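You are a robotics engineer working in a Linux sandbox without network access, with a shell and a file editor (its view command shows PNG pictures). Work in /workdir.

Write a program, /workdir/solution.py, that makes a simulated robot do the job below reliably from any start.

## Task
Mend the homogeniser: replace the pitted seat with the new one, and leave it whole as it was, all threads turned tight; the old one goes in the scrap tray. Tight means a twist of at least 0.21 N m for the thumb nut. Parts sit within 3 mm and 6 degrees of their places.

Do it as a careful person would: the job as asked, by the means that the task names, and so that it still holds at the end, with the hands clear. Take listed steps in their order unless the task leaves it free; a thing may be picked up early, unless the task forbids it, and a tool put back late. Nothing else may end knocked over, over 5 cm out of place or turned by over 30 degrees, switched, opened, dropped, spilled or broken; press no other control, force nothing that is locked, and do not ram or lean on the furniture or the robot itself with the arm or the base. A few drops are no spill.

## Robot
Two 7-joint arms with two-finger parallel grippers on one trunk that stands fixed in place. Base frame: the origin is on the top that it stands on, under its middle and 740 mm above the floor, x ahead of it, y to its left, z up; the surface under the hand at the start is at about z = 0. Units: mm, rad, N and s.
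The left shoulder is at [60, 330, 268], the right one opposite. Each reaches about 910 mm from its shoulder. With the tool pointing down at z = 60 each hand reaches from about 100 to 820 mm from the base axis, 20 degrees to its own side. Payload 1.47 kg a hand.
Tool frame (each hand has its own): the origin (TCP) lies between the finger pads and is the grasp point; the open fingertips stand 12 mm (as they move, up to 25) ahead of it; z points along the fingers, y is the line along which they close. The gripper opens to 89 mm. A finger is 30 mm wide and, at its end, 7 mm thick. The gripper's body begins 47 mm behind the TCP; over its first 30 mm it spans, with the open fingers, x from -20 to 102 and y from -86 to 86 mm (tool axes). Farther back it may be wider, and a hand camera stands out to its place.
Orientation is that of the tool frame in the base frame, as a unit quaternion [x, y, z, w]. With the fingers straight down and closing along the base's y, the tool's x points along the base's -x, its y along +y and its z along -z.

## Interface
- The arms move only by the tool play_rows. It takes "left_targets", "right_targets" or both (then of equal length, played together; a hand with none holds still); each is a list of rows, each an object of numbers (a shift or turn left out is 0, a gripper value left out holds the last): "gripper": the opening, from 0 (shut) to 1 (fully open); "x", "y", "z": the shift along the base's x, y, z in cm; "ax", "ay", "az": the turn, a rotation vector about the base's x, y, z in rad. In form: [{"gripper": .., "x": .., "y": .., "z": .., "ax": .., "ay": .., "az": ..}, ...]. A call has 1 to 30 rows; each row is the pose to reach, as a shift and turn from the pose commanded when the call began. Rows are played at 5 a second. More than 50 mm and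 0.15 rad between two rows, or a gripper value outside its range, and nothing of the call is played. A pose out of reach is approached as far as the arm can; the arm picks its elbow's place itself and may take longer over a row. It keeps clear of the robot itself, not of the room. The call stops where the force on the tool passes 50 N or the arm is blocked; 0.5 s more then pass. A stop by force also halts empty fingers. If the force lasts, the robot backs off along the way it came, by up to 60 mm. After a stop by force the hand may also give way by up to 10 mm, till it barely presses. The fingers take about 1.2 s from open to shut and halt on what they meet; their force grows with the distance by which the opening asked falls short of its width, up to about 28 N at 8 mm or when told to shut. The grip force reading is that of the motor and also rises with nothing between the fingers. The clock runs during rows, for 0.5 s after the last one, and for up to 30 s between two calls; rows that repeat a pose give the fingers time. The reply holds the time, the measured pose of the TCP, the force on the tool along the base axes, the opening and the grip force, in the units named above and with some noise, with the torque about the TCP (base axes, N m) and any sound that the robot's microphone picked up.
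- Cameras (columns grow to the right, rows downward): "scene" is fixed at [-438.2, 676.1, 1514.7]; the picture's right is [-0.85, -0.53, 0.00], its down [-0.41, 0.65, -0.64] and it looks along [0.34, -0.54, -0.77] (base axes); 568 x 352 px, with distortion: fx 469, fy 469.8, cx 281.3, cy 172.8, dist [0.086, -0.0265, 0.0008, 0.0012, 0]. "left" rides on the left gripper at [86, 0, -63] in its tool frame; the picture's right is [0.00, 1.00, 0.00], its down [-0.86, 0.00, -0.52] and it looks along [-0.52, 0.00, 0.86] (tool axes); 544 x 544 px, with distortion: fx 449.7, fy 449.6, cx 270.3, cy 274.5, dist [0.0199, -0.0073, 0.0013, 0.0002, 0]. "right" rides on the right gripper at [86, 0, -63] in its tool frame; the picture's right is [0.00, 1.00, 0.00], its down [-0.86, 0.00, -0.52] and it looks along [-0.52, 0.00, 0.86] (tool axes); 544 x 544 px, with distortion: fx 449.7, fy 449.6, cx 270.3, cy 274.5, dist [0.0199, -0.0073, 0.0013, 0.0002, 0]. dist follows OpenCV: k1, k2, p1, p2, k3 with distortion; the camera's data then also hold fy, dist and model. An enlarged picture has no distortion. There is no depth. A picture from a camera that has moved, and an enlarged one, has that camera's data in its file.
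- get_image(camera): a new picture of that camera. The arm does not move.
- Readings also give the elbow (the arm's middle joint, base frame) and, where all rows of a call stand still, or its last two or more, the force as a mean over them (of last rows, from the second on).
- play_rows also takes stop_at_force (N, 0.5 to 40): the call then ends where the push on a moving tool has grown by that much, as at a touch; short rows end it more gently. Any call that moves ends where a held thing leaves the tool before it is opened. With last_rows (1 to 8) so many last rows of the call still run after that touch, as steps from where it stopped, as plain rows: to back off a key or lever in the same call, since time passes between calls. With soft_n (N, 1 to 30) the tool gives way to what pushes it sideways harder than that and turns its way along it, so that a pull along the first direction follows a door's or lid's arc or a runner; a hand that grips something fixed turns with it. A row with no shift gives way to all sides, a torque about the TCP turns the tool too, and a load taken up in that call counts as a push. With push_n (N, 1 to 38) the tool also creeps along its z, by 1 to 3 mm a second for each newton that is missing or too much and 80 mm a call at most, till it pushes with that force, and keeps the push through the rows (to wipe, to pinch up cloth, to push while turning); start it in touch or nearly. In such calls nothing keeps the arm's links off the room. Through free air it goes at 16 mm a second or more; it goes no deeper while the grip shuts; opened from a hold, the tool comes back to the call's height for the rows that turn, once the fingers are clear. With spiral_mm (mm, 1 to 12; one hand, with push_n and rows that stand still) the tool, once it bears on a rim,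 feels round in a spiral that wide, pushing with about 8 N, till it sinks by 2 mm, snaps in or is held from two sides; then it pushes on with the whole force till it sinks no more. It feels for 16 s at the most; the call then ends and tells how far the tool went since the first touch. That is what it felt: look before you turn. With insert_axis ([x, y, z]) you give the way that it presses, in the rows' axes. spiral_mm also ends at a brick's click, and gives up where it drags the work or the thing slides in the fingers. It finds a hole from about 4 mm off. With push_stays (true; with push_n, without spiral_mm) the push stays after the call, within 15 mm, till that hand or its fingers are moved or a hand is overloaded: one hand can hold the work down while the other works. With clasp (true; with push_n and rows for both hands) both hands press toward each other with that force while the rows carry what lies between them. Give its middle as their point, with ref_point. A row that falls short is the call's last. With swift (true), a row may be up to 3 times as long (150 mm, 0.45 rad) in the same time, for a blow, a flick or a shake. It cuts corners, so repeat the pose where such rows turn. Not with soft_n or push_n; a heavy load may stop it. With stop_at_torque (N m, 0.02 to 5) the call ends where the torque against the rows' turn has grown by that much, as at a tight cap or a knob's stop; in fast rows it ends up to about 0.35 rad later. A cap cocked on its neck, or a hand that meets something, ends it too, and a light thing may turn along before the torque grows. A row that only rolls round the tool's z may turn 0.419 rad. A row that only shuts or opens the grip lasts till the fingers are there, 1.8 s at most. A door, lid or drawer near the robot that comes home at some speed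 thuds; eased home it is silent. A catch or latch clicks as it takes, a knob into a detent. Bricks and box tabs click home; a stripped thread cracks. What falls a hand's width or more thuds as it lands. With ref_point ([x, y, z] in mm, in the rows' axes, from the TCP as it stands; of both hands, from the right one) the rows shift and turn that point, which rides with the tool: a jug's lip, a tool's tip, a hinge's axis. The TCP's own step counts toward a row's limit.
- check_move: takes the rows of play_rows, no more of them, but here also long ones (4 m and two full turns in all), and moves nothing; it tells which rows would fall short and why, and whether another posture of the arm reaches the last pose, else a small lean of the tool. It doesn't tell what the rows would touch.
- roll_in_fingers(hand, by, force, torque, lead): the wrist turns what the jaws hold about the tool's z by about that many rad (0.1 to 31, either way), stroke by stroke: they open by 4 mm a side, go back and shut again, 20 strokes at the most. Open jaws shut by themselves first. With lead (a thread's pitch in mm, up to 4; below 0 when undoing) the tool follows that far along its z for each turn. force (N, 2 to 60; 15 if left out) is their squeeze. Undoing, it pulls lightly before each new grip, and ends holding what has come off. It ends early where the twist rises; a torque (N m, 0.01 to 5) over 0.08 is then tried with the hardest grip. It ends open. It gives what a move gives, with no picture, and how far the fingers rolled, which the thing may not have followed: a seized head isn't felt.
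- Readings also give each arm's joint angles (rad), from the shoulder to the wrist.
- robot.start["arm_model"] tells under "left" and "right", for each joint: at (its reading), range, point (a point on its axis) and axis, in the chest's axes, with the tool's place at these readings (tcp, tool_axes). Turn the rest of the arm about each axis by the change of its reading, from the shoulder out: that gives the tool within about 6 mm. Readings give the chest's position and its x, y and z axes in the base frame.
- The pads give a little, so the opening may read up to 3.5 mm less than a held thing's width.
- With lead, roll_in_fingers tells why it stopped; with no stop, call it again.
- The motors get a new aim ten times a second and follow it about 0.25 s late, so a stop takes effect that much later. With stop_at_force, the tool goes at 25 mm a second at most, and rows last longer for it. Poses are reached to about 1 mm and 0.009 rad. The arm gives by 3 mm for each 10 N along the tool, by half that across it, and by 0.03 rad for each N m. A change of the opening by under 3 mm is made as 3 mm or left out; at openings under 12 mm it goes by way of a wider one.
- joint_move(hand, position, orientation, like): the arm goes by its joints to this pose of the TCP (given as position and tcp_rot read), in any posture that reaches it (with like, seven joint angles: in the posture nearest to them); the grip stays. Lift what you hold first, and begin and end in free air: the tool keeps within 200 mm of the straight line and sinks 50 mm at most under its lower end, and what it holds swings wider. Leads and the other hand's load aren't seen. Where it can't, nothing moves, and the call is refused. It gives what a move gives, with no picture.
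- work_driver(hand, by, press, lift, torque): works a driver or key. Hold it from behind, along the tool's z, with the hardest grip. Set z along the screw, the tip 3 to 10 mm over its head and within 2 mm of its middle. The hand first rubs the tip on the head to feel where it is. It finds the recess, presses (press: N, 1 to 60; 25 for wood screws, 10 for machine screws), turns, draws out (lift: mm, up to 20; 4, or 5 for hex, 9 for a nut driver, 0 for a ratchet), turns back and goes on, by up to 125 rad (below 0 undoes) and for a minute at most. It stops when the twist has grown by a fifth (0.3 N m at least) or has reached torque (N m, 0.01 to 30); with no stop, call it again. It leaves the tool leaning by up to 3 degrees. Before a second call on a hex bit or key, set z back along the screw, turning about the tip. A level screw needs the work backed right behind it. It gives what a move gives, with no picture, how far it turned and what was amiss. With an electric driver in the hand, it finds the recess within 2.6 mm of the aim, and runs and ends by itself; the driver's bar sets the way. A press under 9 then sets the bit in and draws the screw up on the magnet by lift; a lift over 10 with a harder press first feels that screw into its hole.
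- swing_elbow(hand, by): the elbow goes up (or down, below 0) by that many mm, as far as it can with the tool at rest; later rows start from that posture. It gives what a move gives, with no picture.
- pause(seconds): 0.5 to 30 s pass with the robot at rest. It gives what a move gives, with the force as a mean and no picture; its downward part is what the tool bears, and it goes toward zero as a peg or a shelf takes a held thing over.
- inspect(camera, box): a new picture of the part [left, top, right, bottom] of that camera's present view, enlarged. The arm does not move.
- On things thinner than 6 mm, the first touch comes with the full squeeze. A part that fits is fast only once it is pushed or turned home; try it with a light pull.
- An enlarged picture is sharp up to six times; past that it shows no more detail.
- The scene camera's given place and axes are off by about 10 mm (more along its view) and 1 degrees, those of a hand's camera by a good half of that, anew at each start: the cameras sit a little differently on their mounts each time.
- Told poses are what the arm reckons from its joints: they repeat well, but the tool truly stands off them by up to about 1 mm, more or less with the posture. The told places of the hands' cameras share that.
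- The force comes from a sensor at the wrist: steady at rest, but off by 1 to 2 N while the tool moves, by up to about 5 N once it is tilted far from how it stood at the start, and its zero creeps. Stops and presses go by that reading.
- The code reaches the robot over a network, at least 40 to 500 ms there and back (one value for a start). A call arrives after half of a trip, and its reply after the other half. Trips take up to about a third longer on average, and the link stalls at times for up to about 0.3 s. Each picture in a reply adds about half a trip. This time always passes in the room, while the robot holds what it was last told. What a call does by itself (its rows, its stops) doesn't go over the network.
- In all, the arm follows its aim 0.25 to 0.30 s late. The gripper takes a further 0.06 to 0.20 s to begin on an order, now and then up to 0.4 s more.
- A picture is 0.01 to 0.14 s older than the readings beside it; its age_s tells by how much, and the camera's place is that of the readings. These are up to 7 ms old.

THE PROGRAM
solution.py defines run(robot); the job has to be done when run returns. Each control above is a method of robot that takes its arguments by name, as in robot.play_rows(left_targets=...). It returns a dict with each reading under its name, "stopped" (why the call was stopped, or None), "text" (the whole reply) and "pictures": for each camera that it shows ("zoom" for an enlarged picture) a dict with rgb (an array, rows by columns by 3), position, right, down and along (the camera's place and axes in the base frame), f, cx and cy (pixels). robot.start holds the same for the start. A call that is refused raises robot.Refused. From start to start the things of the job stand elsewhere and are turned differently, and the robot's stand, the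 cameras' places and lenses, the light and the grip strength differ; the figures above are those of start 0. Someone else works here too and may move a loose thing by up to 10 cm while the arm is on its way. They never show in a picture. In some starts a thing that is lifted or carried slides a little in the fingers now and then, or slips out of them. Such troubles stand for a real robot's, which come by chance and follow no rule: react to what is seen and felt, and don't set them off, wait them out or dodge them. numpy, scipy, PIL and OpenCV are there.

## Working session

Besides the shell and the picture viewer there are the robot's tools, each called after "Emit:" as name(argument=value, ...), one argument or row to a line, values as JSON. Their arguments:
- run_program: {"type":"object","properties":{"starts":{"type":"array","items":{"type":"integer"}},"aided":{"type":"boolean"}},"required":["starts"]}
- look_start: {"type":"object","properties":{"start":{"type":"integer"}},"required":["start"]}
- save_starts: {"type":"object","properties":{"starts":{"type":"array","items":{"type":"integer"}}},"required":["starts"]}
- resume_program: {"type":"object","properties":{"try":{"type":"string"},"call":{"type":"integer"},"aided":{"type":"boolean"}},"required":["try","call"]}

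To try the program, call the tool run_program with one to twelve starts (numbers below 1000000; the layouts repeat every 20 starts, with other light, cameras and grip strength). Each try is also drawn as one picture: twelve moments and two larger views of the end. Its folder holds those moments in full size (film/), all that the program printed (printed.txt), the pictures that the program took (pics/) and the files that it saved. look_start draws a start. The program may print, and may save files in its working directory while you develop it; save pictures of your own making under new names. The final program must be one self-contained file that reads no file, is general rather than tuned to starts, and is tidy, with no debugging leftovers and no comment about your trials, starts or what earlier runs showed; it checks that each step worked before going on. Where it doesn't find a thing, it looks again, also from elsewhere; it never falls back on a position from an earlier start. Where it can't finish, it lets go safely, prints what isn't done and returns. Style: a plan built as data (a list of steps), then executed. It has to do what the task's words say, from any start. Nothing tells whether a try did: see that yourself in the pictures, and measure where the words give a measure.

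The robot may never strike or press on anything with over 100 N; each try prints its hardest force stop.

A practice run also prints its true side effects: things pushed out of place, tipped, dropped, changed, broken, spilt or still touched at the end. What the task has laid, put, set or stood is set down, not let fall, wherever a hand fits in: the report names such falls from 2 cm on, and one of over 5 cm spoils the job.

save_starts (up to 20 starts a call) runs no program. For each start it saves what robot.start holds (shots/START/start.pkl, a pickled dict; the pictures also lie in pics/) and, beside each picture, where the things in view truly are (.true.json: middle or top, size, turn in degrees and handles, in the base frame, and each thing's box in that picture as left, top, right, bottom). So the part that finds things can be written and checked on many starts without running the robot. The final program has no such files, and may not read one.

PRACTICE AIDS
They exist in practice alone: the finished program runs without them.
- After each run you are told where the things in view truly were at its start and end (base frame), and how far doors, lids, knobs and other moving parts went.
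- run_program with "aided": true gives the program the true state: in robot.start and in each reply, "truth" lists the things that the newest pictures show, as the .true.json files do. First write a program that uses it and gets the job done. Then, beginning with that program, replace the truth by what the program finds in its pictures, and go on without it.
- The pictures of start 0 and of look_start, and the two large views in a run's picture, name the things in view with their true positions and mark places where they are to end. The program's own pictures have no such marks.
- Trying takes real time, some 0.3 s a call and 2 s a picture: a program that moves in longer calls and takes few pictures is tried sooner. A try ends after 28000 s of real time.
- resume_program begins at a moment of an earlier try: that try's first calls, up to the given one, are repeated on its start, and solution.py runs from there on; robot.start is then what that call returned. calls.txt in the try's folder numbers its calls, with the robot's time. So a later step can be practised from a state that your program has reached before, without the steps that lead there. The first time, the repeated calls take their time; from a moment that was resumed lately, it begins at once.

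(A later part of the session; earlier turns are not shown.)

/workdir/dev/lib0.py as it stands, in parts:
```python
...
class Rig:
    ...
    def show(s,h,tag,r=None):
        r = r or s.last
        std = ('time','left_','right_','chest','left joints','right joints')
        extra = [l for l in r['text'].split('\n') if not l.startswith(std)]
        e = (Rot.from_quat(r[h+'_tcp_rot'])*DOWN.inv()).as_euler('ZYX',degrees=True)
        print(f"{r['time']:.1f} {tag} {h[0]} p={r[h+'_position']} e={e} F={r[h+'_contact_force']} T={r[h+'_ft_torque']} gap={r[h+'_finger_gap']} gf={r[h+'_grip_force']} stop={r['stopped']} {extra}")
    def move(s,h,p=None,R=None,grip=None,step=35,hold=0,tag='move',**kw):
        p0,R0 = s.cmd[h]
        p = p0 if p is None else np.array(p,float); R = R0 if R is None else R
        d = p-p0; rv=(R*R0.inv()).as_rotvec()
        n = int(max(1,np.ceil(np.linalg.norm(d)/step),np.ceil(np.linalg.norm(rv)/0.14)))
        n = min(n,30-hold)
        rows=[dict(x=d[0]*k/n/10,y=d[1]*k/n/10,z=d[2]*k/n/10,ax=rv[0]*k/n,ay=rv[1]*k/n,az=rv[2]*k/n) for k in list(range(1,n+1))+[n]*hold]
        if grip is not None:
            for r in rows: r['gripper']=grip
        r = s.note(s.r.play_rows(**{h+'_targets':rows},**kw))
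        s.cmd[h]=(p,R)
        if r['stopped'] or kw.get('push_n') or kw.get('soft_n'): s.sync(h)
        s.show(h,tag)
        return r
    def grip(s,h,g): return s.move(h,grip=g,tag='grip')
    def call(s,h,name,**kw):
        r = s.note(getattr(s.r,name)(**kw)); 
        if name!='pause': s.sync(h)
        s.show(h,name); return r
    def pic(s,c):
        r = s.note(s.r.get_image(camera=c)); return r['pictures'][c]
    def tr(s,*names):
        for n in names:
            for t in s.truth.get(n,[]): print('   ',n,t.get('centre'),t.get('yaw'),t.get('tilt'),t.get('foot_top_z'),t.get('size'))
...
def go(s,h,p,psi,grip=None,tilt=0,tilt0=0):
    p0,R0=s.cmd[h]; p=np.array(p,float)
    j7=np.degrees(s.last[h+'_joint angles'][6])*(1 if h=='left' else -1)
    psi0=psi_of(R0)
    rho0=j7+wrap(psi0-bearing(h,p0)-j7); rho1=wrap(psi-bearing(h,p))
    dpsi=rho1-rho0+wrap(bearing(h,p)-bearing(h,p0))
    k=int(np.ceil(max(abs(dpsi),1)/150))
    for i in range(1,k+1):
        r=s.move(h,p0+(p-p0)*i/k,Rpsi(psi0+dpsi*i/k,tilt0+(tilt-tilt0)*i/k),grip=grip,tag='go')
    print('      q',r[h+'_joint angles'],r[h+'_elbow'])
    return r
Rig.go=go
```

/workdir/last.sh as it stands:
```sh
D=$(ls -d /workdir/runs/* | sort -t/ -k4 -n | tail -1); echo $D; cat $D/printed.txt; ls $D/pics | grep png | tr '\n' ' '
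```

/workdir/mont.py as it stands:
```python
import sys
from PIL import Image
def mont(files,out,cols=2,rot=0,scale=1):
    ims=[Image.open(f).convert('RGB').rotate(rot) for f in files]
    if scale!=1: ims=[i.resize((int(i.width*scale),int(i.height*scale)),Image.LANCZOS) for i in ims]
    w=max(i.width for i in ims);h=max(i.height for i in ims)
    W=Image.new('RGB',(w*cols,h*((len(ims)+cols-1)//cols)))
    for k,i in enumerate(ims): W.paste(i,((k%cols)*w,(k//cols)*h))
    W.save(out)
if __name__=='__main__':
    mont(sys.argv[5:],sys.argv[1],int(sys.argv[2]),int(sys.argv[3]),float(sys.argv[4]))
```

```bash
cd /workdir; sh last.sh; cat runs/005_start6/calls.txt | tail -3
```

```text
/workdir/runs/006_start6
237.8 go l p=[329.4, 59.4, 229.8] e=[-125.08  -25.11   -0.03] F=[1.0, 0.3, 0.9] T=[0.01, 0.11, -0.05] gap=88.8 gf=0.1 stop=None []
      q [-0.379, -0.429, 0.817, 2.339, 0.761, 1.321, 1.054] [-9.1, 261.0, 548.9]
240.6 go r p=[276.8, -246.0, 165.5] e=[-6.54  0.    0.  ] F=[-0.4, 0.1, -0.2] T=[-0.03, -0.05, 0.0] gap=30.0 gf=28.0 stop=None []
243.3 go r p=[330.1, -329.7, 165.1] e=[-90.89  -0.32   0.16] F=[-0.1, -0.1, -0.2] T=[0.0, -0.02, 0.0] gap=30.0 gf=27.5 stop=None []
      q [0.89, -0.939, -0.819, 2.751, -0.681, 1.229, -0.963] [-46.2, -521.2, 470.1]
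244.7 move r p=[330.0, -330.2, 40.0] e=[-90.81   0.08  -0.08] F=[-0.2, 0.1, 0.2] T=[-0.02, -0.02, 0.0] gap=30.0 gf=27.3 stop=None []
247.1 move r p=[329.9, -330.0, 26.2] e=[-90.81   0.08  -0.08] F=[0.2, 0.0, 0.5] T=[0.0, -0.01, 0.0] gap=30.0 gf=27.8 stop=stopped in row 9 (right hand): the force on the tool changed by as much as was asked; the commanded pose now lies on the row's line, as far along as the tool got ["stopped in row 9 (right hand): the force on the tool changed by as much as was asked; the commanded pose now lies on the row's line, as far along as the tool got"]
248.1 pause r p=[329.8, -329.9, 26.2] e=[-90.81   0.08  -0.08] F=[0.0, 0.0, 0.5] T=[-0.02, -0.02, 0.0] gap=30.0 gf=28.4 stop=None []
249.3 grip r p=[329.8, -329.9, 26.1] e=[-90.81   0.08  -0.08] F=[0.1, 0.1, 0.1] T=[-0.01, 0.0, -0.01] gap=48.8 gf=0.0 stop=None []
250.3 move r p=[329.6, -330.1, 80.1] e=[-90.81   0.08   0.08] F=[-0.2, 0.1, -0.1] T=[-0.01, -0.03, 0.0] gap=48.8 gf=0.1 stop=None []
    thumb nut [224.0, -81.0, 114.0] -91.0 0 [106.0, 123.0] [30.0, 30.0, 17.0]
    thumb nut [330.0, -330.0, 9.0] -92.0 0 [0.0, 17.0] [30.0, 30.0, 17.0]
251.6 move r p=[330.1, -329.9, 170.7] e=[-90.81   0.08   0.08] F=[0.1, 0.0, 0.3] T=[0.0, 0.0, -0.01] gap=48.8 gf=0.1 stop=None []
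254.6 go r p=[224.6, -81.5, 170.9] e=[-90.89   0.08   0.24] F=[0.0, 0.0, 0.0] T=[0.0, 0.0, -0.01] gap=48.8 gf=0.0 stop=None []
      q [1.377, -0.578, -0.377, 2.704, -0.246, 0.993, -0.363] [56.0, -450.1, 540.1]
256.8 move r p=[223.4, -81.1, 133.1] e=[-90.89   0.08   0.24] F=[-0.1, -0.1, 0.1] T=[0.03, -0.02, 0.0] gap=48.8 gf=0.1 stop=None []
258.2 grip r p=[223.8, -81.1, 133.2] e=[-90.89   0.     0.32] F=[2.5, -2.2, 0.5] T=[0.02, -0.07, 0.04] gap=30.0 gf=28.5 stop=None []
259.2 pause r p=[223.8, -81.1, 133.2] e=[-90.81   0.     0.32] F=[3.0, -2.1, 0.5] T=[-0.01, -0.04, 0.09] gap=30.0 gf=27.9 stop=None []
260.2 grip r p=[223.3, -80.3, 133.3] e=[-91.3    0.     0.32] F=[-0.1, 0.1, 0.2] T=[-0.01, -0.03, 0.0] gap=39.6 gf=0.1 stop=None []
261.8 turn r p=[223.6, -80.3, 133.3] e=[-177.02   -0.12    0.34] F=[-0.2, -0.1, 0.0] T=[0.01, -0.04, -0.01] gap=39.6 gf=0.0 stop=None []
263.0 grip r p=[223.6, -81.2, 133.3] e=[-177.02   -0.24    0.45] F=[0.2, -2.8, 0.9] T=[-0.05, -0.02, -0.01] gap=29.6 gf=27.9 stop=None []
265.4 turn r p=[224.2, -81.4, 133.6] e=[-5.5  -0.33  0.25] F=[2.5, -2.2, 0.4] T=[-0.01, -0.07, -0.03] gap=29.6 gf=28.1 stop=None []
266.6 grip r p=[223.6, -80.8, 133.6] e=[-5.04 -0.12 -0.22] F=[-0.2, 0.0, 0.1] T=[0.0, -0.03, 0.0] gap=39.6 gf=0.1 stop=None []
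269.0 turn r p=[223.8, -80.8, 134.0] e=[-177.14   -0.12    0.11] F=[-0.2, 0.2, 0.1] T=[-0.03, -0.03, 0.0] gap=39.6 gf=0.0 stop=None []
270.4 grip r p=[223.8, -81.3, 133.9] e=[-177.14   -0.12    0.34] F=[-0.1, -2.4, 0.4] T=[-0.08, -0.02, -0.01] gap=29.2 gf=28.1 stop=None []
272.7 turn r p=[224.2, -81.2, 134.3] e=[-5.16 -0.34  0.13] F=[1.9, -2.8, 0.3] T=[-0.03, -0.08, -0.03] gap=28.8 gf=27.6 stop=None []
273.9 grip r p=[223.3, -80.4, 134.5] e=[-5.16 -0.34  0.13] F=[-0.2, 0.0, 0.0] T=[0.0, -0.03, 0.0] gap=39.6 gf=0.0 stop=None []
276.3 turn r p=[223.7, -80.1, 134.7] e=[-177.37   -0.12    0.23] F=[-0.3, -0.1, 0.1] T=[0.01, -0.04, 0.0] gap=39.6 gf=0.1 stop=None []
277.5 grip r p=[223.8, -81.2, 134.4] e=[-177.14   -0.24    0.34] F=[0.3, -2.5, 0.7] T=[-0.09, -0.05, 0.0] gap=27.6 gf=27.8 stop=None []
279.9 turn r p=[224.2, -81.0, 134.9] e=[-5.04 -0.34  0.13] F=[1.2, -4.1, 1.8] T=[0.28, -0.12, -0.03] gap=27.6 gf=28.6 stop=None []
281.1 grip r p=[223.4, -80.4, 134.9] e=[-5.04 -0.34  0.13] F=[-0.3, 0.0, 0.1] T=[0.0, -0.05, 0.0] gap=40.0 gf=0.0 stop=None []
283.5 turn r p=[224.1, -79.9, 135.3] e=[-177.14   -0.12    0.11] F=[-0.3, 0.0, 0.0] T=[0.0, -0.05, 0.0] gap=40.0 gf=0.1 stop=None []
284.9 grip r p=[224.2, -81.0, 135.1] e=[-177.14   -0.12    0.34] F=[0.2, -2.8, 1.1] T=[-0.07, -0.03, -0.02] gap=28.8 gf=28.0 stop=None []
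287.2 turn r p=[223.8, -81.3, 135.6] e=[-5.16 -0.22  0.12] F=[2.5, -1.9, 0.3] T=[-0.01, -0.04, -0.03] gap=28.8 gf=27.6 stop=None []
288.4 grip r p=[223.3, -80.5, 135.7] e=[-5.16 -0.22  0.24] F=[-0.1, 0.0, 0.0] T=[0.0, -0.03, 0.0] gap=39.6 gf=0.1 stop=None []
290.8 turn r p=[223.8, -80.2, 135.9] e=[-177.25    0.      0.  ] F=[-0.2, 0.0, 0.1] T=[0.0, -0.04, 0.0] gap=39.6 gf=0.1 stop=None []
292.6 grip r p=[223.8, -81.0, 135.8] e=[-177.14   -0.12    0.23] F=[0.0, -3.0, 1.2] T=[-0.08, -0.04, 0.01] gap=29.6 gf=28.0 stop=None []
295.0 turn r p=[224.2, -81.1, 136.3] e=[-5.27 -0.34  0.13] F=[2.0, -2.3, 0.8] T=[0.03, -0.05, -0.02] gap=29.6 gf=27.4 stop=None []
296.2 grip r p=[223.4, -80.5, 136.3] e=[-5.27 -0.34  0.13] F=[-0.3, 0.0, -0.1] T=[0.0, -0.05, 0.01] gap=40.4 gf=0.0 stop=None []
298.6 turn r p=[223.4, -80.6, 136.0] e=[-177.14   -0.23    0.11] F=[-0.6, 0.0, 0.0] T=[0.0, -0.09, 0.0] gap=40.4 gf=0.0 stop=None []
300.0 grip r p=[223.6, -81.0, 136.0] e=[-177.14   -0.23    0.22] F=[0.2, -2.6, 0.6] T=[-0.05, -0.06, -0.03] gap=30.0 gf=28.1 stop=None []
302.4 turn r p=[224.3, -81.2, 136.6] e=[-5.62 -0.34  0.13] F=[1.6, -1.8, 0.3] T=[0.06, -0.06, -0.02] gap=30.0 gf=27.5 stop=None []
303.6 grip r p=[223.7, -80.6, 136.4] e=[-5.16 -0.33  0.24] F=[-0.3, -0.1, 0.1] T=[0.02, -0.05, 0.0] gap=39.6 gf=0.0 stop=None []
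306.0 turn r p=[223.8, -80.4, 136.5] e=[-177.37   -0.23    0.11] F=[-0.3, 0.1, 0.1] T=[-0.01, -0.05, 0.0] gap=39.6 gf=0.1 stop=None []
307.4 grip r p=[223.8, -81.1, 136.5] e=[-177.37   -0.23    0.22] F=[-0.1, -2.6, 0.7] T=[-0.04, -0.07, 0.0] gap=29.6 gf=27.9 stop=None []
309.8 turn r p=[224.3, -81.3, 137.2] e=[-5.5  -0.22  0.24] F=[2.1, -2.1, 0.0] T=[-0.04, -0.11, 0.0] gap=29.6 gf=27.8 stop=None []
310.9 grip r p=[223.5, -80.6, 137.1] e=[-4.93 -0.22  0.24] F=[-0.3, -0.1, -0.1] T=[0.01, -0.04, 0.01] gap=40.4 gf=0.0 stop=None []
313.4 turn r p=[223.8, -80.2, 137.1] e=[-177.14   -0.12    0.23] F=[-0.3, 0.1, 0.1] T=[-0.01, -0.06, 0.01] gap=40.4 gf=0.0 stop=None []
314.6 grip r p=[223.7, -81.1, 137.1] e=[-177.14   -0.24    0.45] F=[-0.3, -2.6, 0.9] T=[-0.07, -0.05, 0.01] gap=28.4 gf=27.3 stop=None []
317.0 turn r p=[224.1, -81.1, 137.5] e=[-5.27 -0.34  0.13] F=[1.9, -2.2, 0.1] T=[-0.01, -0.07, -0.02] gap=28.0 gf=28.1 stop=None []
318.2 grip r p=[223.2, -80.4, 137.5] e=[-5.27 -0.34  0.13] F=[-0.4, -0.1, -0.1] T=[0.02, -0.06, 0.0] gap=40.0 gf=0.0 stop=None []
320.6 turn r p=[223.6, -80.6, 137.4] e=[-177.02   -0.23    0.22] F=[-0.2, 0.0, 0.0] T=[0.01, -0.03, 0.0] gap=40.0 gf=0.0 stop=None []
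322.0 grip r p=[223.8, -81.2, 138.5] e=[-177.02   -0.24    0.34] F=[-0.1, -1.9, 0.4] T=[-0.03, -0.03, -0.02] gap=28.8 gf=27.7 stop=None []
324.6 turn r p=[224.3, -81.3, 139.0] e=[-5.16 -0.22  0.12] F=[1.9, -3.5, 0.7] T=[0.0, -0.08, -0.02] gap=28.8 gf=27.9 stop=None []
326.2 grip r p=[224.5, -81.0, 139.1] e=[-5.04 -0.22  0.24] F=[-0.4, 0.0, -0.1] T=[0.0, -0.06, 0.0] gap=39.6 gf=0.0 stop=None []
328.6 turn r p=[223.7, -80.2, 138.6] e=[-177.25   -0.11   -0.  ] F=[-0.4, 0.0, 0.1] T=[0.0, -0.07, 0.0] gap=39.6 gf=0.0 stop=None []
330.1 turn r p=[223.4, -80.3, 138.5] e=[-90.97   0.     0.16] F=[-0.4, 0.0, 0.1] T=[0.0, -0.06, 0.01] gap=39.6 gf=0.0 stop=None []
    thumb nut [224.0, -81.0, 120.0] 12.0 0 [111.0, 128.0] [30.0, 30.0, 17.0]
    thumb nut [330.0, -330.0, 9.0] -92.0 0 [0.0, 17.0] [30.0, 30.0, 17.0]
    yoke [224.0, -121.0, 100.0] -91.0 0 [94.0, 106.0] [106.0, 26.0, 12.0]
380.2 roll_in_fingers r p=[224.0, -81.2, 146.1] e=[78.88 -0.38  0.28] F=[-0.4, 0.0, -0.1] T=[0.01, -0.06, 0.0] gap=29.2 gf=28.3 stop=it has come off its thread and is still held ['fingers rolled: -12.392', 'strokes: 5', 'stopped: it has come off its thread and is still held']
    thumb nut [224.0, -82.0, 127.0] 2.0 0 [118.0, 135.0] [30.0, 30.0, 17.0]
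    thumb nut [330.0, -330.0, 9.0] -92.0 0 [0.0, 17.0] [30.0, 30.0, 17.0]
    yoke [224.0, -121.0, 100.0] -91.0 0 [94.0, 106.0] [106.0, 26.0, 12.0]
381.9 move r p=[223.9, -80.9, 171.0] e=[78.88 -0.29  0.35] F=[-0.5, 0.0, 0.0] T=[0.01, -0.08, -0.01] gap=29.2 gf=28.0 stop=None []
    thumb nut [224.0, -81.0, 152.0] 2.0 0 [143.0, 160.0] [30.0, 30.0, 17.0]
    thumb nut [330.0, -330.0, 9.0] -92.0 0 [0.0, 17.0] [30.0, 30.0, 17.0]
    yoke [224.0, -121.0, 100.0] -91.0 0 [94.0, 106.0] [106.0, 26.0, 12.0]
040_right.png 050_right.png 100_left.png 103_left.png 105_left.png 27 236.4 s play_rows
28 236.4 s get_image
29 236.5 s get_image
```

```bash
cd /workdir; tail -2 runs/006_start6/calls.txt; python3 - <<'E'
s=open('/workdir/dev/lib0.py').read()
s=s.replace("extra = [l for l in r['text'].split('\\n') if not l.startswith(std)]","extra = [l[:150] for l in r['text'].split('\\n') if not l.startswith(std+('stopped',))]")
s=s.replace("stop={r['stopped']} {extra}","{(r['stopped'] or '')[:60]} {extra or ''}")
s=s.replace("        s.show(h,tag)\n","        if tag not in ('go',) or r['stopped'] or 'reach' in r['text']: s.show(h,tag)\n")
s=s.replace("    print('      q',r[h+'_joint angles'],r[h+'_elbow'])\n","")
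open('/workdir/dev/lib0.py','w').write(s)
E
cat > dev/e4.py <<'E'
def run(robot):
    g = Rig(robot); h='right'
    ALL=('yoke','valve spring','valve plunger','valve guide','pitted seat')
    g.go(h,[330,-400,165],89)
    g.move(h,[330,-400,32],tag='go')
    g.move(h,[330,-400,20],step=2,stop_at_force=3)
    g.grip(h,0.55)
    g.move(h,[330,-400,170],tag='go')
    B=np.array([223.3,-121.,0])
    g.go(h,B+[0,0,180],89)
    g.pic(h); g.pic('left')
    g.move(h,B+[0,0,118],step=10,stop_at_force=5)
    g.grip(h,0)
    g.pic(h); g.pic('left')
    g.move(h,B+[0,0,160],step=3,stop_at_force=10)
    g.pic(h); g.pic('left'); g.tr(*ALL)
    g.go(h,[260,-450,165],0)
    g.move(h,[260,-450,32],tag='go')
    g.move(h,[260,-450,15],step=2,stop_at_force=3)
    g.grip(h,0.62)
    g.move(h,[260,-450,180],tag='go')
    g.go(h,B+[0,0,180],89)
    g.pic(h); g.pic('left'); g.tr(*ALL)
    g.move(h,B+[0,0,80],step=10,stop_at_force=5)
    g.move(h,B+[0,0,66],step=2,stop_at_force=3)
    g.pic(h); g.pic('left')
    g.grip(h,0)
    g.pic(h); g.pic('left')
    g.move(h,B+[0,0,100],step=3,stop_at_force=15)
    g.pic('left'); g.tr(*ALL)
    g.move(h,B+[0,0,175],step=5,stop_at_force=15)
    g.pic(h); g.pic('left'); g.tr(*ALL)
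    print(list(g.truth))
E
cat dev/lib0.py dev/e4.py > solution.py
```

```text
86 381.9 s play_rows
87 381.9 s get_image
```

Emit:
resume_program(
  try="006_start6",
  call=87,
  aided=true,
)

```text
start 6: the program ran to its end; ended at 433 s after 36 calls; force stops 0; side effects: hg guide is still touched; picture: runs/007_start6/film.png
truly, at the start (base frame, mm): homogeniser block middle [223.0, -121.0, 61.0], turned -91.0 degrees; new seat middle [331.0, 217.0, 13.0], turned -93.0 degrees; valve guide middle [223.0, -121.0, 44.0], turned -91.0 degrees; valve plunger middle [223.0, -121.0, 77.0], turned -91.0 degrees; yoke middle [223.0, -121.0, 100.0], turned -91.0 degrees; thumb nut middle [224.0, -81.0, 114.0], turned -91.0 degrees; thumb nut middle [222.0, -161.0, 114.0], turned -91.0 degrees; scrap top [272.0, -617.0, 4.0], turned -109.0 degrees; leaflet middle [496.0, -107.0, 133.0], turned -94.0 degrees; scrap tray middle [272.0, -617.0, 9.0], turned -109.0 degrees
truly, at the end (base frame, mm): homogeniser block middle [223.0, -121.0, 61.0], turned -91.0 degrees; new seat middle [331.0, 217.0, 13.0], turned -93.0 degrees; valve guide middle [223.0, -122.0, 153.0], turned -91.0 degrees; valve plunger middle [224.0, -121.0, 182.0], turned -91.0 degrees; valve spring middle [224.0, -121.0, 187.0], turned -91.0 degrees; yoke middle [249.0, -350.0, 6.0], turned -152.0 degrees; thumb nut middle [330.0, -400.0, 9.0], turned -167.0 degrees; thumb nut middle [330.0, -330.0, 9.0], turned -92.0 degrees; pitted seat middle [223.0, -121.0, 33.0], turned -91.0 degrees; scrap top [272.0, -617.0, 4.0], turned -109.0 degrees; leaflet middle [496.0, -107.0, 133.0], turned -94.0 degrees; spares tray middle [339.0, 217.0, 9.0], turned -93.0 degrees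; glove pack middle [585.0, 320.0, 38.0], turned -90.0 degrees
 [26.0, 26.0, 70.0]
    valve guide [223.0, -121.0, 44.0] -91.0 0 [30.0, 58.0] [106.0, 38.0, 28.0]
408.4 go r p=[254.4, -402.2, 163.8] e=[-167.14   -0.06   -0.47] F=[-0.5, 0.2, 0.0] T=[-0.02, -0.07, -0.01] gap=0.0 gf=22.3 stopped in row 11 (right hand): the held thing left the tool ['heard: thud']
411.7 move r p=[260.1, -450.1, 24.3] e=[-167.14    0.05   -0.46] F=[-0.4, 0.2, 0.7] T=[0.01, -0.09, 0.0] gap=0.0 gf=22.7 stopped in row 6 (right hand): the force on the tool changed 
413.3 grip r p=[260.1, -449.8, 24.1] e=[-167.03    0.05   -0.46] F=[-0.5, -0.1, 0.2] T=[0.03, -0.07, 0.0] gap=54.8 gf=0.1  
    yoke [249.0, -350.0, 6.0] -152.0 0 [0.0, 12.0] [106.0, 26.0, 12.0]
    valve spring [223.0, -121.0, 82.0] -91.0 0 [70.0, 94.0] [21.0, 21.0, 24.0]
    valve plunger [223.0, -121.0, 77.0] -91.0 0 [42.0, 112.0] [26.0, 26.0, 70.0]
    valve guide [223.0, -121.0, 44.0] -91.0 0 [30.0, 58.0] [106.0, 38.0, 28.0]
422.3 move r p=[222.7, -121.6, 79.4] e=[-90.97  -0.08   0.24] F=[-0.3, -0.1, 0.2] T=[0.01, -0.05, 0.0] gap=54.8 gf=0.1  
424.3 move r p=[223.1, -120.9, 65.6] e=[-90.97   0.     0.16] F=[-0.3, 0.0, 0.1] T=[0.0, -0.05, 0.0] gap=54.8 gf=0.0  
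426.4 grip r p=[223.1, -120.8, 65.7] e=[-90.97   0.     0.16] F=[-0.3, 0.2, 0.1] T=[0.07, -0.09, 0.0] gap=38.0 gf=27.6  
429.6 move r p=[223.1, -121.0, 100.2] e=[-90.97   0.     0.16] F=[-0.3, -0.1, -2.1] T=[0.02, -0.05, -0.01] gap=38.0 gf=27.5  
    yoke [249.0, -350.0, 6.0] -152.0 0 [0.0, 12.0] [106.0, 26.0, 12.0]
    valve spring [224.0, -121.0, 113.0] -91.0 0 [101.0, 125.0] [21.0, 21.0, 24.0]
    valve plunger [224.0, -121.0, 108.0] -91.0 0 [73.0, 143.0] [26.0, 26.0, 70.0]
    valve guide [223.0, -121.0, 79.0] -91.0 0 [65.0, 93.0] [106.0, 38.0, 28.0]
    pitted seat [223.0, -121.0, 33.0] -91.0 0 [24.0, 42.0] [24.0, 24.0, 18.0]
433.3 move r p=[223.3, -121.0, 175.1] e=[-90.89  -0.32   0.  ] F=[-0.4, -0.2, -2.1] T=[0.04, -0.06, -0.02] gap=38.0 gf=28.3  
    yoke [249.0, -350.0, 6.0] -152.0 0 [0.0, 12.0] [106.0, 26.0, 12.0]
    valve spring [224.0, -121.0, 187.0] -91.0 0 [175.0, 200.0] [21.0, 21.0, 24.0]
    valve plunger [224.0, -121.0, 182.0] -91.0 0 [147.0, 218.0] [26.0, 26.0, 70.0]
    valve guide [223.0, -122.0, 153.0] -91.0 0 [139.0, 168.0] [106.0, 38.0, 28.0]
    pitted seat [223.0, -121.0, 33.0] -91.0 0 [24.0, 42.0] [24.0, 24.0, 18.0]
['valve plunger', 'leaflet', 'glove pack', 'thumb nut', 'homogeniser block', 'valve guide', 'scrap', 'spares tray', 'yoke', 'valve spring', 'scrap tray', 'wipes pack', 'pitted seat']
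```

```bash
cd /workdir; sh last.sh | head -22;  sh last.sh | tail -1
```

```text
/workdir/runs/007_start6
390.4 move r p=[329.5, -400.2, 28.0] e=[-90.97  -0.08  -0.08] F=[-0.3, 0.0, 0.4] T=[0.0, -0.08, 0.0] gap=29.2 gf=27.9 stopped in row 4 (right hand): the force on the tool changed 
391.8 grip r p=[329.5, -400.2, 28.0] e=[-90.97  -0.08  -0.08] F=[-0.4, 0.0, 0.2] T=[0.01, -0.06, 0.0] gap=48.8 gf=0.1  
400.6 move r p=[224.1, -121.0, 117.5] e=[-90.97  -0.08  -0.08] F=[-0.3, 0.0, 0.3] T=[0.0, -0.06, 0.0] gap=48.8 gf=0.0  
402.0 grip r p=[224.1, -120.9, 117.5] e=[-90.97  -0.08  -0.24] F=[-0.7, 0.1, 0.3] T=[0.0, -0.04, 0.0] gap=26.0 gf=28.2  
405.6 move r p=[223.3, -120.9, 159.9] e=[-90.81  -0.08  -0.08] F=[-0.3, -0.1, -2.3] T=[0.03, -0.06, 0.0] gap=26.0 gf=27.3  
    yoke [223.0, -121.0, 142.0] -91.0 0 [136.0, 148.0] [106.0, 26.0, 12.0]
    valve spring [223.0, -121.0, 82.0] -91.0 0 [70.0, 94.0] [21.0, 21.0, 24.0]
    valve plunger [223.0, -121.0, 77.0] -91.0 0 [42.0, 112.0] [26.0, 26.0, 70.0]
    valve guide [223.0, -121.0, 44.0] -91.0 0 [30.0, 58.0] [106.0, 38.0, 28.0]
408.4 go r p=[254.4, -402.2, 163.8] e=[-167.14   -0.06   -0.47] F=[-0.5, 0.2, 0.0] T=[-0.02, -0.07, -0.01] gap=0.0 gf=22.3 stopped in row 11 (right hand): the held thing left the tool ['heard: thud']
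411.7 move r p=[260.1, -450.1, 24.3] e=[-167.14    0.05   -0.46] F=[-0.4, 0.2, 0.7] T=[0.01, -0.09, 0.0] gap=0.0 gf=22.7 stopped in row 6 (right hand): the force on the tool changed 
413.3 grip r p=[260.1, -449.8, 24.1] e=[-167.03    0.05   -0.46] F=[-0.5, -0.1, 0.2] T=[0.03, -0.07, 0.0] gap=54.8 gf=0.1  
    yoke [249.0, -350.0, 6.0] -152.0 0 [0.0, 12.0] [106.0, 26.0, 12.0]
    valve spring [223.0, -121.0, 82.0] -91.0 0 [70.0, 94.0] [21.0, 21.0, 24.0]
    valve plunger [223.0, -121.0, 77.0] -91.0 0 [42.0, 112.0] [26.0, 26.0, 70.0]
    valve guide [223.0, -121.0, 44.0] -91.0 0 [30.0, 58.0] [106.0, 38.0, 28.0]
422.3 move r p=[222.7, -121.6, 79.4] e=[-90.97  -0.08   0.24] F=[-0.3, -0.1, 0.2] T=[0.01, -0.05, 0.0] gap=54.8 gf=0.1  
424.3 move r p=[223.1, -120.9, 65.6] e=[-90.97   0.     0.16] F=[-0.3, 0.0, 0.1] T=[0.0, -0.05, 0.0] gap=54.8 gf=0.0  
426.4 grip r p=[223.1, -120.8, 65.7] e=[-90.97   0.     0.16] F=[-0.3, 0.2, 0.1] T=[0.07, -0.09, 0.0] gap=38.0 gf=27.6  
429.6 move r p=[223.1, -121.0, 100.2] e=[-90.97   0.     0.16] F=[-0.3, -0.1, -2.1] T=[0.02, -0.05, -0.01] gap=38.0 gf=27.5  
    yoke [249.0, -350.0, 6.0] -152.0 0 [0.0, 12.0] [106.0, 26.0, 12.0]
107_left.png 115_right.png 116_left.png 120_right.png 121_left.png 123_right.png 124_left.png 131_right.png 132_left.png 136_right.png 137_left.png 139_right.png 140_left.png 142_left.png 144_right.png 145_left.png 
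```

```bash
cd /workdir; P=runs/007_start6/pics; python3 mont.py pics/a.png 4 180 0.8 $P/115_right.png $P/120_right.png $P/123_right.png $P/131_right.png $P/136_right.png $P/139_right.png $P/144_right.png $P/124_left.png $P/137_left.png $P/140_left.png $P/142_left.png $P/145_left.png
```

```text
(no output)
```

View /workdir/pics/a.png

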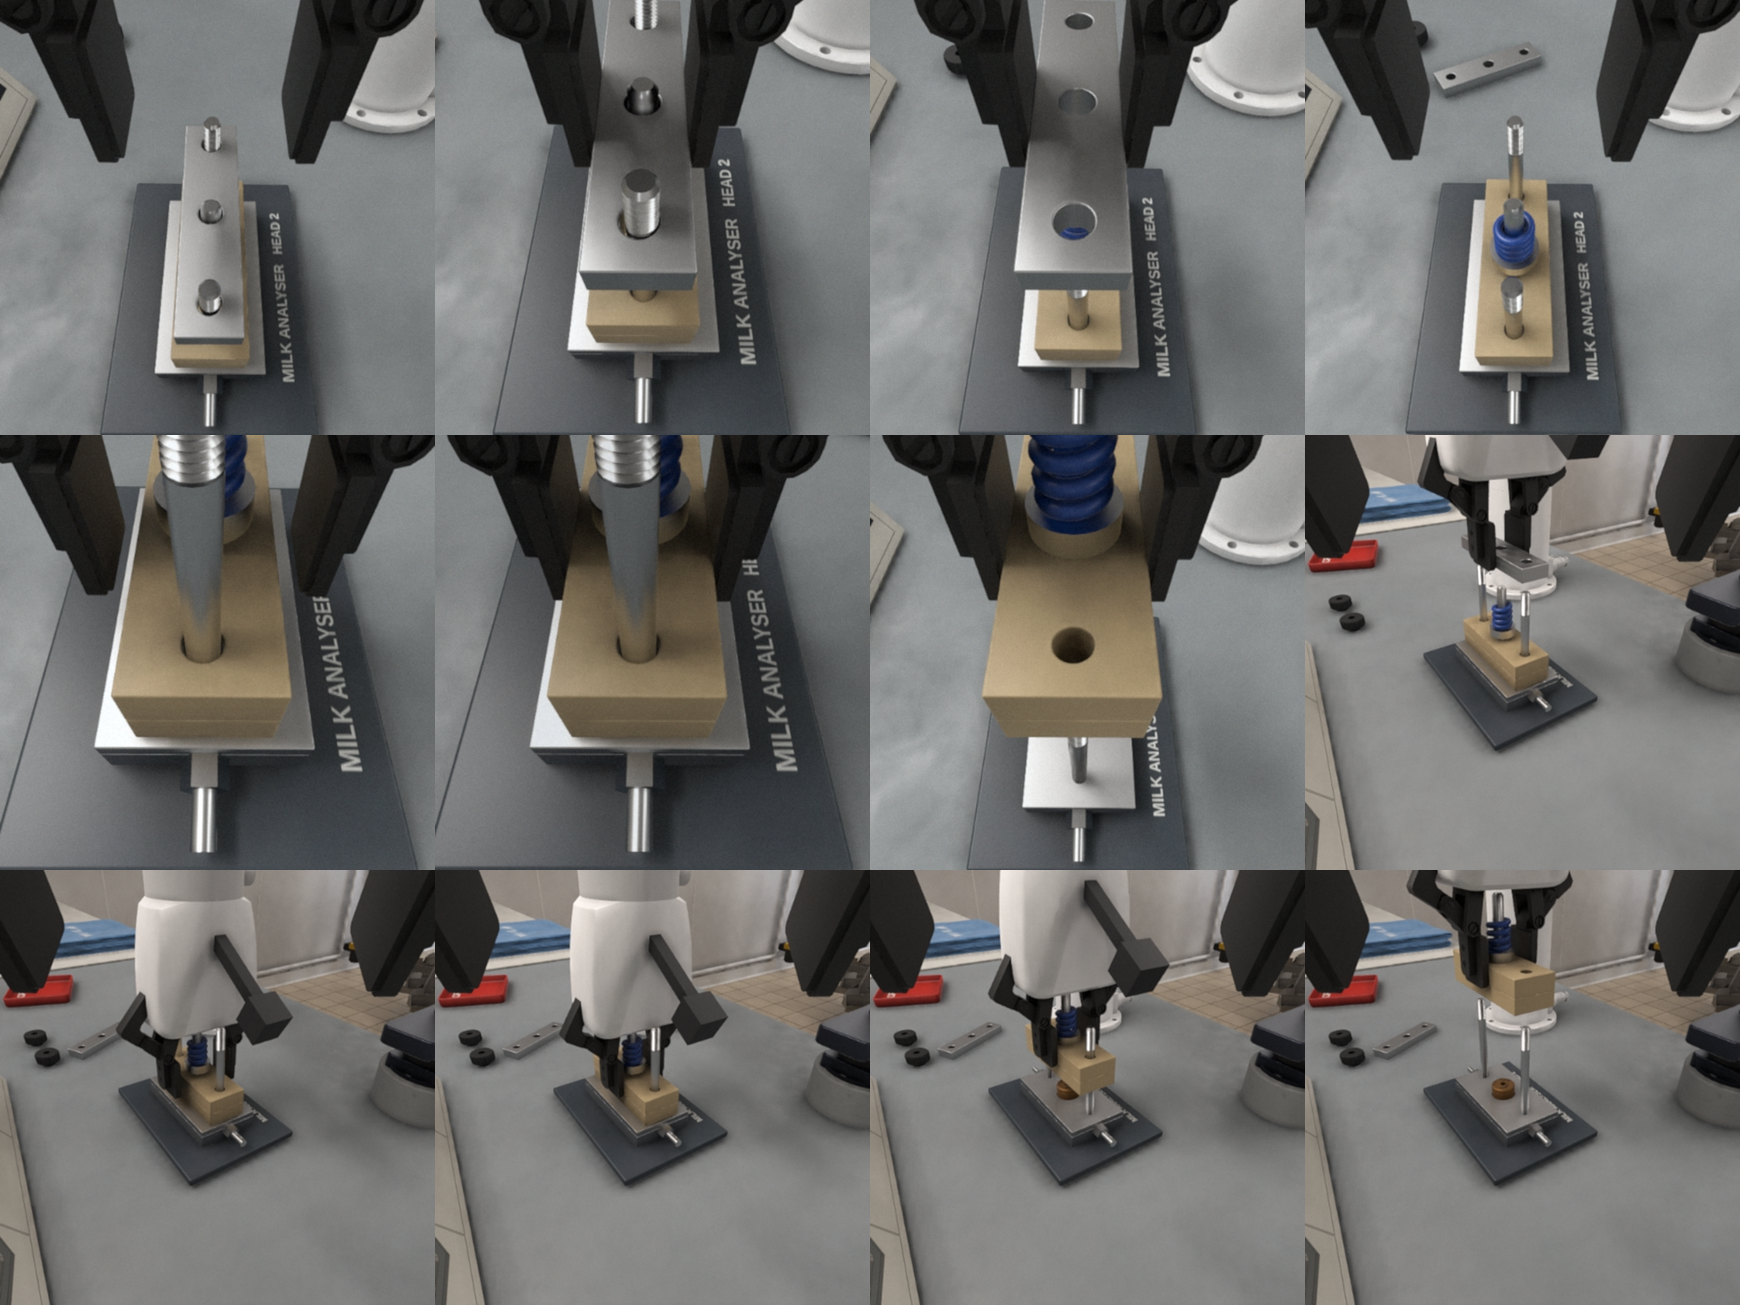

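```bash
cd /workdir; tail -1 runs/007_start6/calls.txt; cat > dev/e5.py <<'E'
def run(robot):
    g = Rig(robot); h='right'
    ALL=('valve spring','valve plunger','valve guide','pitted seat','new seat')
    B=np.array([223.3,-121.,0])
    g.go(h,[330,-200,175],89)
    g.go(h,[330,-200,55],89)
    g.move(h,[330,-200,30],step=2,stop_at_force=3)
    g.grip(h,0.62)
    g.move(h,[330,-200,175],tag='go')
    g.pic(h)
    g.go(h,B+[0,0,180],89,grip=0.45)
    g.pic(h)
    g.move(h,B+[0,0,80],step=10,stop_at_force=5)
    g.move(h,B+[0,0,56],step=2,stop_at_force=3)
    g.pic(h); g.pic('left')
    g.grip(h,0)
    g.move(h,B+[0,0,70],step=1,stop_at_force=20)
    g.pic(h); g.tr(*ALL)
    g.move(h,B+[0,0,160],tag='go')
    g.pic(h)
    g.go(h,[272,-500,160],0)
    g.go(h,[272,-617,50],0)
    g.pic(h)
    g.move(h,[272,-617,25],step=2,stop_at_force=3)
    g.grip(h,0.5)
    g.move(h,[272,-617,160],tag='go')
    g.pic(h); g.tr('pitted seat')
    h='left'
    g.go(h,[331,217,200],-90,tilt0=-25,grip=0.5)
    g.pic(h)
    g.go(h,[331,217,90],-90)
    g.pic(h); g.tr('new seat')
    g.move(h,[331,217,36],step=10,stop_at_force=3)
    g.pic(h)
    g.grip(h,0)
    g.pic(h)
    g.move(h,[331,217,160],tag='go')
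    g.go(h,B+[0,0,160],-91)
    g.pic(h)
    g.move(h,B+[0,0,75],step=10,stop_at_force=3)
    g.pic(h); g.tr('new seat')
    g.move(h,B+[0,0,50],step=1,stop_at_force=3)
    g.call(h,'pause',seconds=0.5)
    g.pic(h); g.tr('new seat')
E
cat dev/lib0.py dev/e5.py > solution.py
```

```text
123 433.4 s get_image
```

Emit:
resume_program(
  try="007_start6",
  call=123,
  aided=true,
)

```text
start 6: the program ran to its end; ended at 488 s after 40 calls; force stops 2, the hardest at 50 N; side effects: hg seat is still touched; picture: runs/008_start6/film.png
truly, at the start (base frame, mm): homogeniser block middle [223.0, -121.0, 61.0], turned -91.0 degrees; new seat middle [331.0, 217.0, 13.0], turned -93.0 degrees; valve guide middle [223.0, -121.0, 44.0], turned -91.0 degrees; valve plunger middle [223.0, -121.0, 77.0], turned -91.0 degrees; yoke middle [223.0, -121.0, 100.0], turned -91.0 degrees; thumb nut middle [224.0, -81.0, 114.0], turned -91.0 degrees; thumb nut middle [222.0, -161.0, 114.0], turned -91.0 degrees; scrap top [272.0, -617.0, 4.0], turned -109.0 degrees; leaflet middle [496.0, -107.0, 133.0], turned -94.0 degrees; scrap tray middle [272.0, -617.0, 9.0], turned -109.0 degrees
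truly, at the end (base frame, mm): homogeniser block middle [340.0, -184.0, 61.0], turned -67.0 degrees; new seat middle [223.0, -120.0, 27.0], turned -94.0 degrees; yoke middle [266.0, -498.0, 6.0], turned -180.0 degrees; thumb nut middle [330.0, -400.0, 9.0], turned -167.0 degrees; thumb nut middle [330.0, -330.0, 9.0], turned -92.0 degrees; scrap top [273.0, -598.0, 4.0], turned -109.0 degrees; scrap tray middle [273.0, -598.0, 9.0], turned -109.0 degrees; leaflet middle [553.0, -106.0, 133.0], turned -83.0 degrees; wipes pack middle [585.0, -620.0, 38.0], turned -90.0 degrees; spares tray middle [339.0, 217.0, 9.0], turned -93.0 degrees
7.0, 119.7] e=[-90.97   0.73   0.4 ] F=[-0.3, -0.1, 0.2] T=[0.02, -0.06, -0.01] gap=55.2 gf=0.0  ['stops so far: 2, the hardest at 50 N']
441.2 move r p=[222.9, -121.9, 79.5] e=[-90.97  -0.08   0.08] F=[-0.4, 0.0, 0.4] T=[0.02, -0.06, 0.0] gap=40.4 gf=0.0  ['stops so far: 2, the hardest at 50 N']
444.2 move r p=[223.7, -120.9, 55.7] e=[-90.97   0.     0.16] F=[-0.3, 0.0, 0.1] T=[0.01, -0.05, -0.01] gap=40.4 gf=0.0  ['stops so far: 2, the hardest at 50 N']
446.0 grip r p=[223.6, -121.0, 55.7] e=[-90.97   0.     0.16] F=[-0.4, 0.0, 0.3] T=[0.01, -0.07, -0.01] gap=0.0 gf=20.5  ['stops so far: 2, the hardest at 50 N']
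449.4 move r p=[223.6, -120.8, 69.4] e=[-90.97   0.     0.16] F=[-0.2, -0.1, 0.2] T=[0.02, -0.04, 0.0] gap=0.0 gf=20.8  ['stops so far: 2, the hardest at 50 N']
    valve spring [340.0, -183.0, 82.0] -69.0 0 [70.0, 94.0] [21.0, 21.0, 24.0]
    valve plunger [340.0, -184.0, 77.0] -67.0 0 [42.0, 112.0] [26.0, 26.0, 70.0]
    valve guide [339.0, -184.0, 44.0] -67.0 0 [30.0, 58.0] [106.0, 38.0, 28.0]
    new seat [331.0, 217.0, 13.0] -93.0 0 [4.0, 22.0] [24.0, 24.0, 18.0]
459.0 move r p=[272.7, -617.3, 28.1] e=[179.77   0.     0.23] F=[-0.2, -0.1, 0.5] T=[0.03, -0.06, 0.0] gap=0.0 gf=20.8 stopped in row 13 (right hand): the force on the tool change ['stops so far: 2, the hardest at 50 N']
460.6 grip r p=[272.2, -617.3, 27.9] e=[179.77   0.12   0.34] F=[-0.3, -0.2, 0.3] T=[0.02, -0.05, 0.0] gap=44.4 gf=0.1  ['stops so far: 2, the hardest at 50 N']
    new seat [331.0, 217.0, 13.0] -93.0 0 [4.0, 22.0] [24.0, 24.0, 18.0]
471.1 move l p=[330.3, 217.1, 36.3] e=[90.    0.08 -0.08] F=[-0.3, 0.9, 0.2] T=[-0.13, -0.05, -0.01] gap=44.8 gf=0.0  ['stops so far: 2, the hardest at 50 N']
472.6 grip l p=[331.0, 216.6, 36.1] e=[90.    0.08 -0.24] F=[-0.2, 1.3, 0.3] T=[-0.19, -0.02, 0.0] gap=24.0 gf=27.8  ['stops so far: 2, the hardest at 50 N']
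481.0 move l p=[223.5, -120.9, 75.2] e=[89.11  0.08 -0.08] F=[-0.3, 0.6, -0.1] T=[-0.08, -0.05, 0.0] gap=24.0 gf=27.8  ['stops so far: 2, the hardest at 50 N']
    new seat [223.0, -120.0, 52.0] -94.0 0 [43.0, 61.0] [24.0, 24.0, 18.0]
486.7 move l p=[223.0, -121.1, 50.2] e=[89.11  0.08 -0.08] F=[-0.1, 1.0, 0.1] T=[-0.14, -0.01, -0.01] gap=24.0 gf=28.2  ['stops so far: 2, the hardest at 50 N']
487.8 pause l p=[223.0, -121.0, 50.2] e=[89.11  0.08 -0.08] F=[-0.1, 1.0, 0.1] T=[-0.13, -0.02, -0.01] gap=24.0 gf=28.1  ['stops so far: 2, the hardest at 50 N']
    new seat [223.0, -120.0, 27.0] -94.0 0 [18.0, 36.0] [24.0, 24.0, 18.0]
```

```bash
cd /workdir; sh last.sh | head -14;  sh last.sh | tail -1; tail -1 runs/008*/calls.txt
```

```text
/workdir/runs/008_start6
429.9 go r p=[330.5, -200.0, 174.4] e=[-91.13  -0.08  -0.08] F=[-0.1, 0.1, 0.3] T=[0.01, -0.02, -0.01] gap=0.0 gf=22.1 stopped in row 5 (right hand): the held thing left the tool; ['stops so far: 1, the hardest at 50 N']
431.4 go r p=[336.0, -197.1, 119.3] e=[-90.97   0.65   0.32] F=[-3.6, -2.1, 4.8] T=[0.03, 0.02, 0.03] gap=0.0 gf=21.7 stopped in row 4 (right hand): the force on the tool passed  ['stops so far: 2, the hardest at 50 N']
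432.5 move r p=[335.3, -197.1, 119.7] e=[-90.97   0.73   0.4 ] F=[-2.2, -1.2, 1.5] T=[0.02, -0.03, 0.01] gap=0.0 gf=22.0 stopped in row 2 (right hand): the force on the tool changed ['stops so far: 2, the hardest at 50 N']
434.1 grip r p=[335.7, -197.0, 119.7] e=[-90.97   0.73   0.4 ] F=[-0.3, -0.1, 0.2] T=[0.02, -0.06, -0.01] gap=55.2 gf=0.0  ['stops so far: 2, the hardest at 50 N']
441.2 move r p=[222.9, -121.9, 79.5] e=[-90.97  -0.08   0.08] F=[-0.4, 0.0, 0.4] T=[0.02, -0.06, 0.0] gap=40.4 gf=0.0  ['stops so far: 2, the hardest at 50 N']
444.2 move r p=[223.7, -120.9, 55.7] e=[-90.97   0.     0.16] F=[-0.3, 0.0, 0.1] T=[0.01, -0.05, -0.01] gap=40.4 gf=0.0  ['stops so far: 2, the hardest at 50 N']
446.0 grip r p=[223.6, -121.0, 55.7] e=[-90.97   0.     0.16] F=[-0.4, 0.0, 0.3] T=[0.01, -0.07, -0.01] gap=0.0 gf=20.5  ['stops so far: 2, the hardest at 50 N']
449.4 move r p=[223.6, -120.8, 69.4] e=[-90.97   0.     0.16] F=[-0.2, -0.1, 0.2] T=[0.02, -0.04, 0.0] gap=0.0 gf=20.8  ['stops so far: 2, the hardest at 50 N']
    valve spring [340.0, -183.0, 82.0] -69.0 0 [70.0, 94.0] [21.0, 21.0, 24.0]
    valve plunger [340.0, -184.0, 77.0] -67.0 0 [42.0, 112.0] [26.0, 26.0, 70.0]
    valve guide [339.0, -184.0, 44.0] -67.0 0 [30.0, 58.0] [106.0, 38.0, 28.0]
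    new seat [331.0, 217.0, 13.0] -93.0 0 [4.0, 22.0] [24.0, 24.0, 18.0]
459.0 move r p=[272.7, -617.3, 28.1] e=[179.77   0.     0.23] F=[-0.2, -0.1, 0.5] T=[0.03, -0.06, 0.0] gap=0.0 gf=20.8 stopped in row 13 (right hand): the force on the tool change ['stops so far: 2, the hardest at 50 N']
147_left.png 153_right.png 155_right.png 158_right.png 159_left.png 163_right.png 165_right.png 168_right.png 172_right.png 174_left.png 176_left.png 179_left.png 181_left.png 184_left.png 186_left.png 189_left.png 163 487.9 s get_image
```

View /workdir/runs/008_start6/film.png

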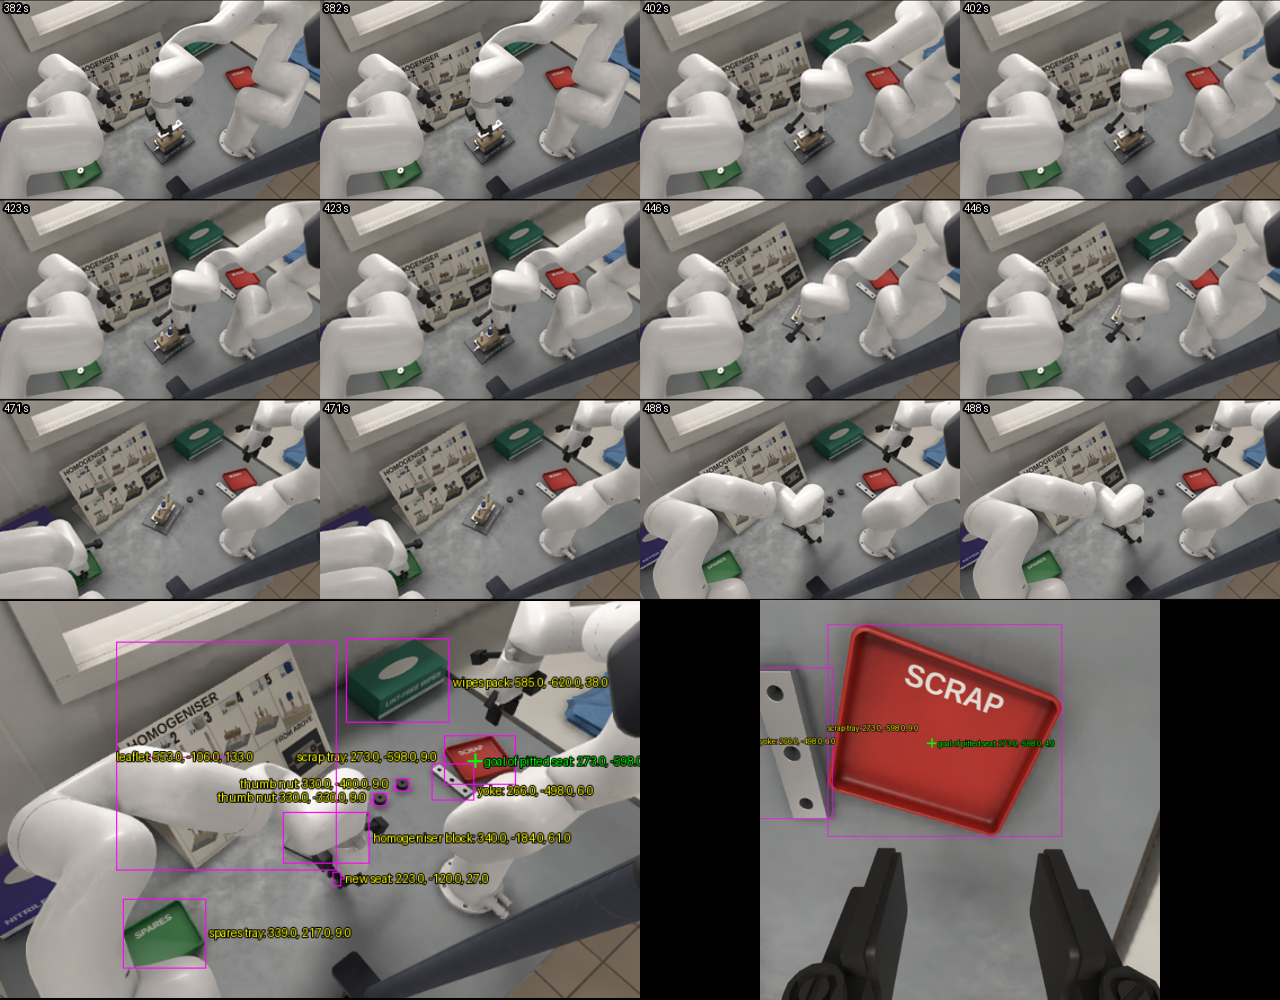

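```bash
cd /workdir; paste <(sed -n 86,126p runs/007_start6/calls.txt) <(sed -n 86,126p runs/008_start6/calls.txt) | awk 'NR%2==0'
```

```text
87 381.9 s get_image	87 381.9 s get_image
89 387.5 s play_rows	89 387.5 s play_rows
91 390.4 s play_rows	91 390.4 s play_rows
93 393.4 s play_rows	93 393.4 s play_rows
95 396.6 s get_image	95 396.6 s get_image
97 400.6 s play_rows	97 400.6 s play_rows
99 402.0 s get_image	99 402.0 s get_image
101 405.6 s play_rows	101 405.6 s play_rows
103 405.7 s get_image	103 405.7 s get_image
105 410.0 s play_rows	105 410.4 s play_rows
107 413.3 s play_rows	107 413.3 s play_rows
109 417.5 s play_rows	109 417.5 s play_rows
111 417.6 s get_image	111 417.6 s get_image
113 424.3 s play_rows	113 423.4 s play_rows
115 424.4 s get_image	115 423.5 s get_image
117 426.4 s get_image	117 425.2 s get_image
119 429.6 s play_rows	119 426.6 s play_rows
121 433.3 s play_rows	121 427.9 s play_rows
123 433.4 s get_image	123 428.1 s get_image
	125 431.4 s play_rows
```

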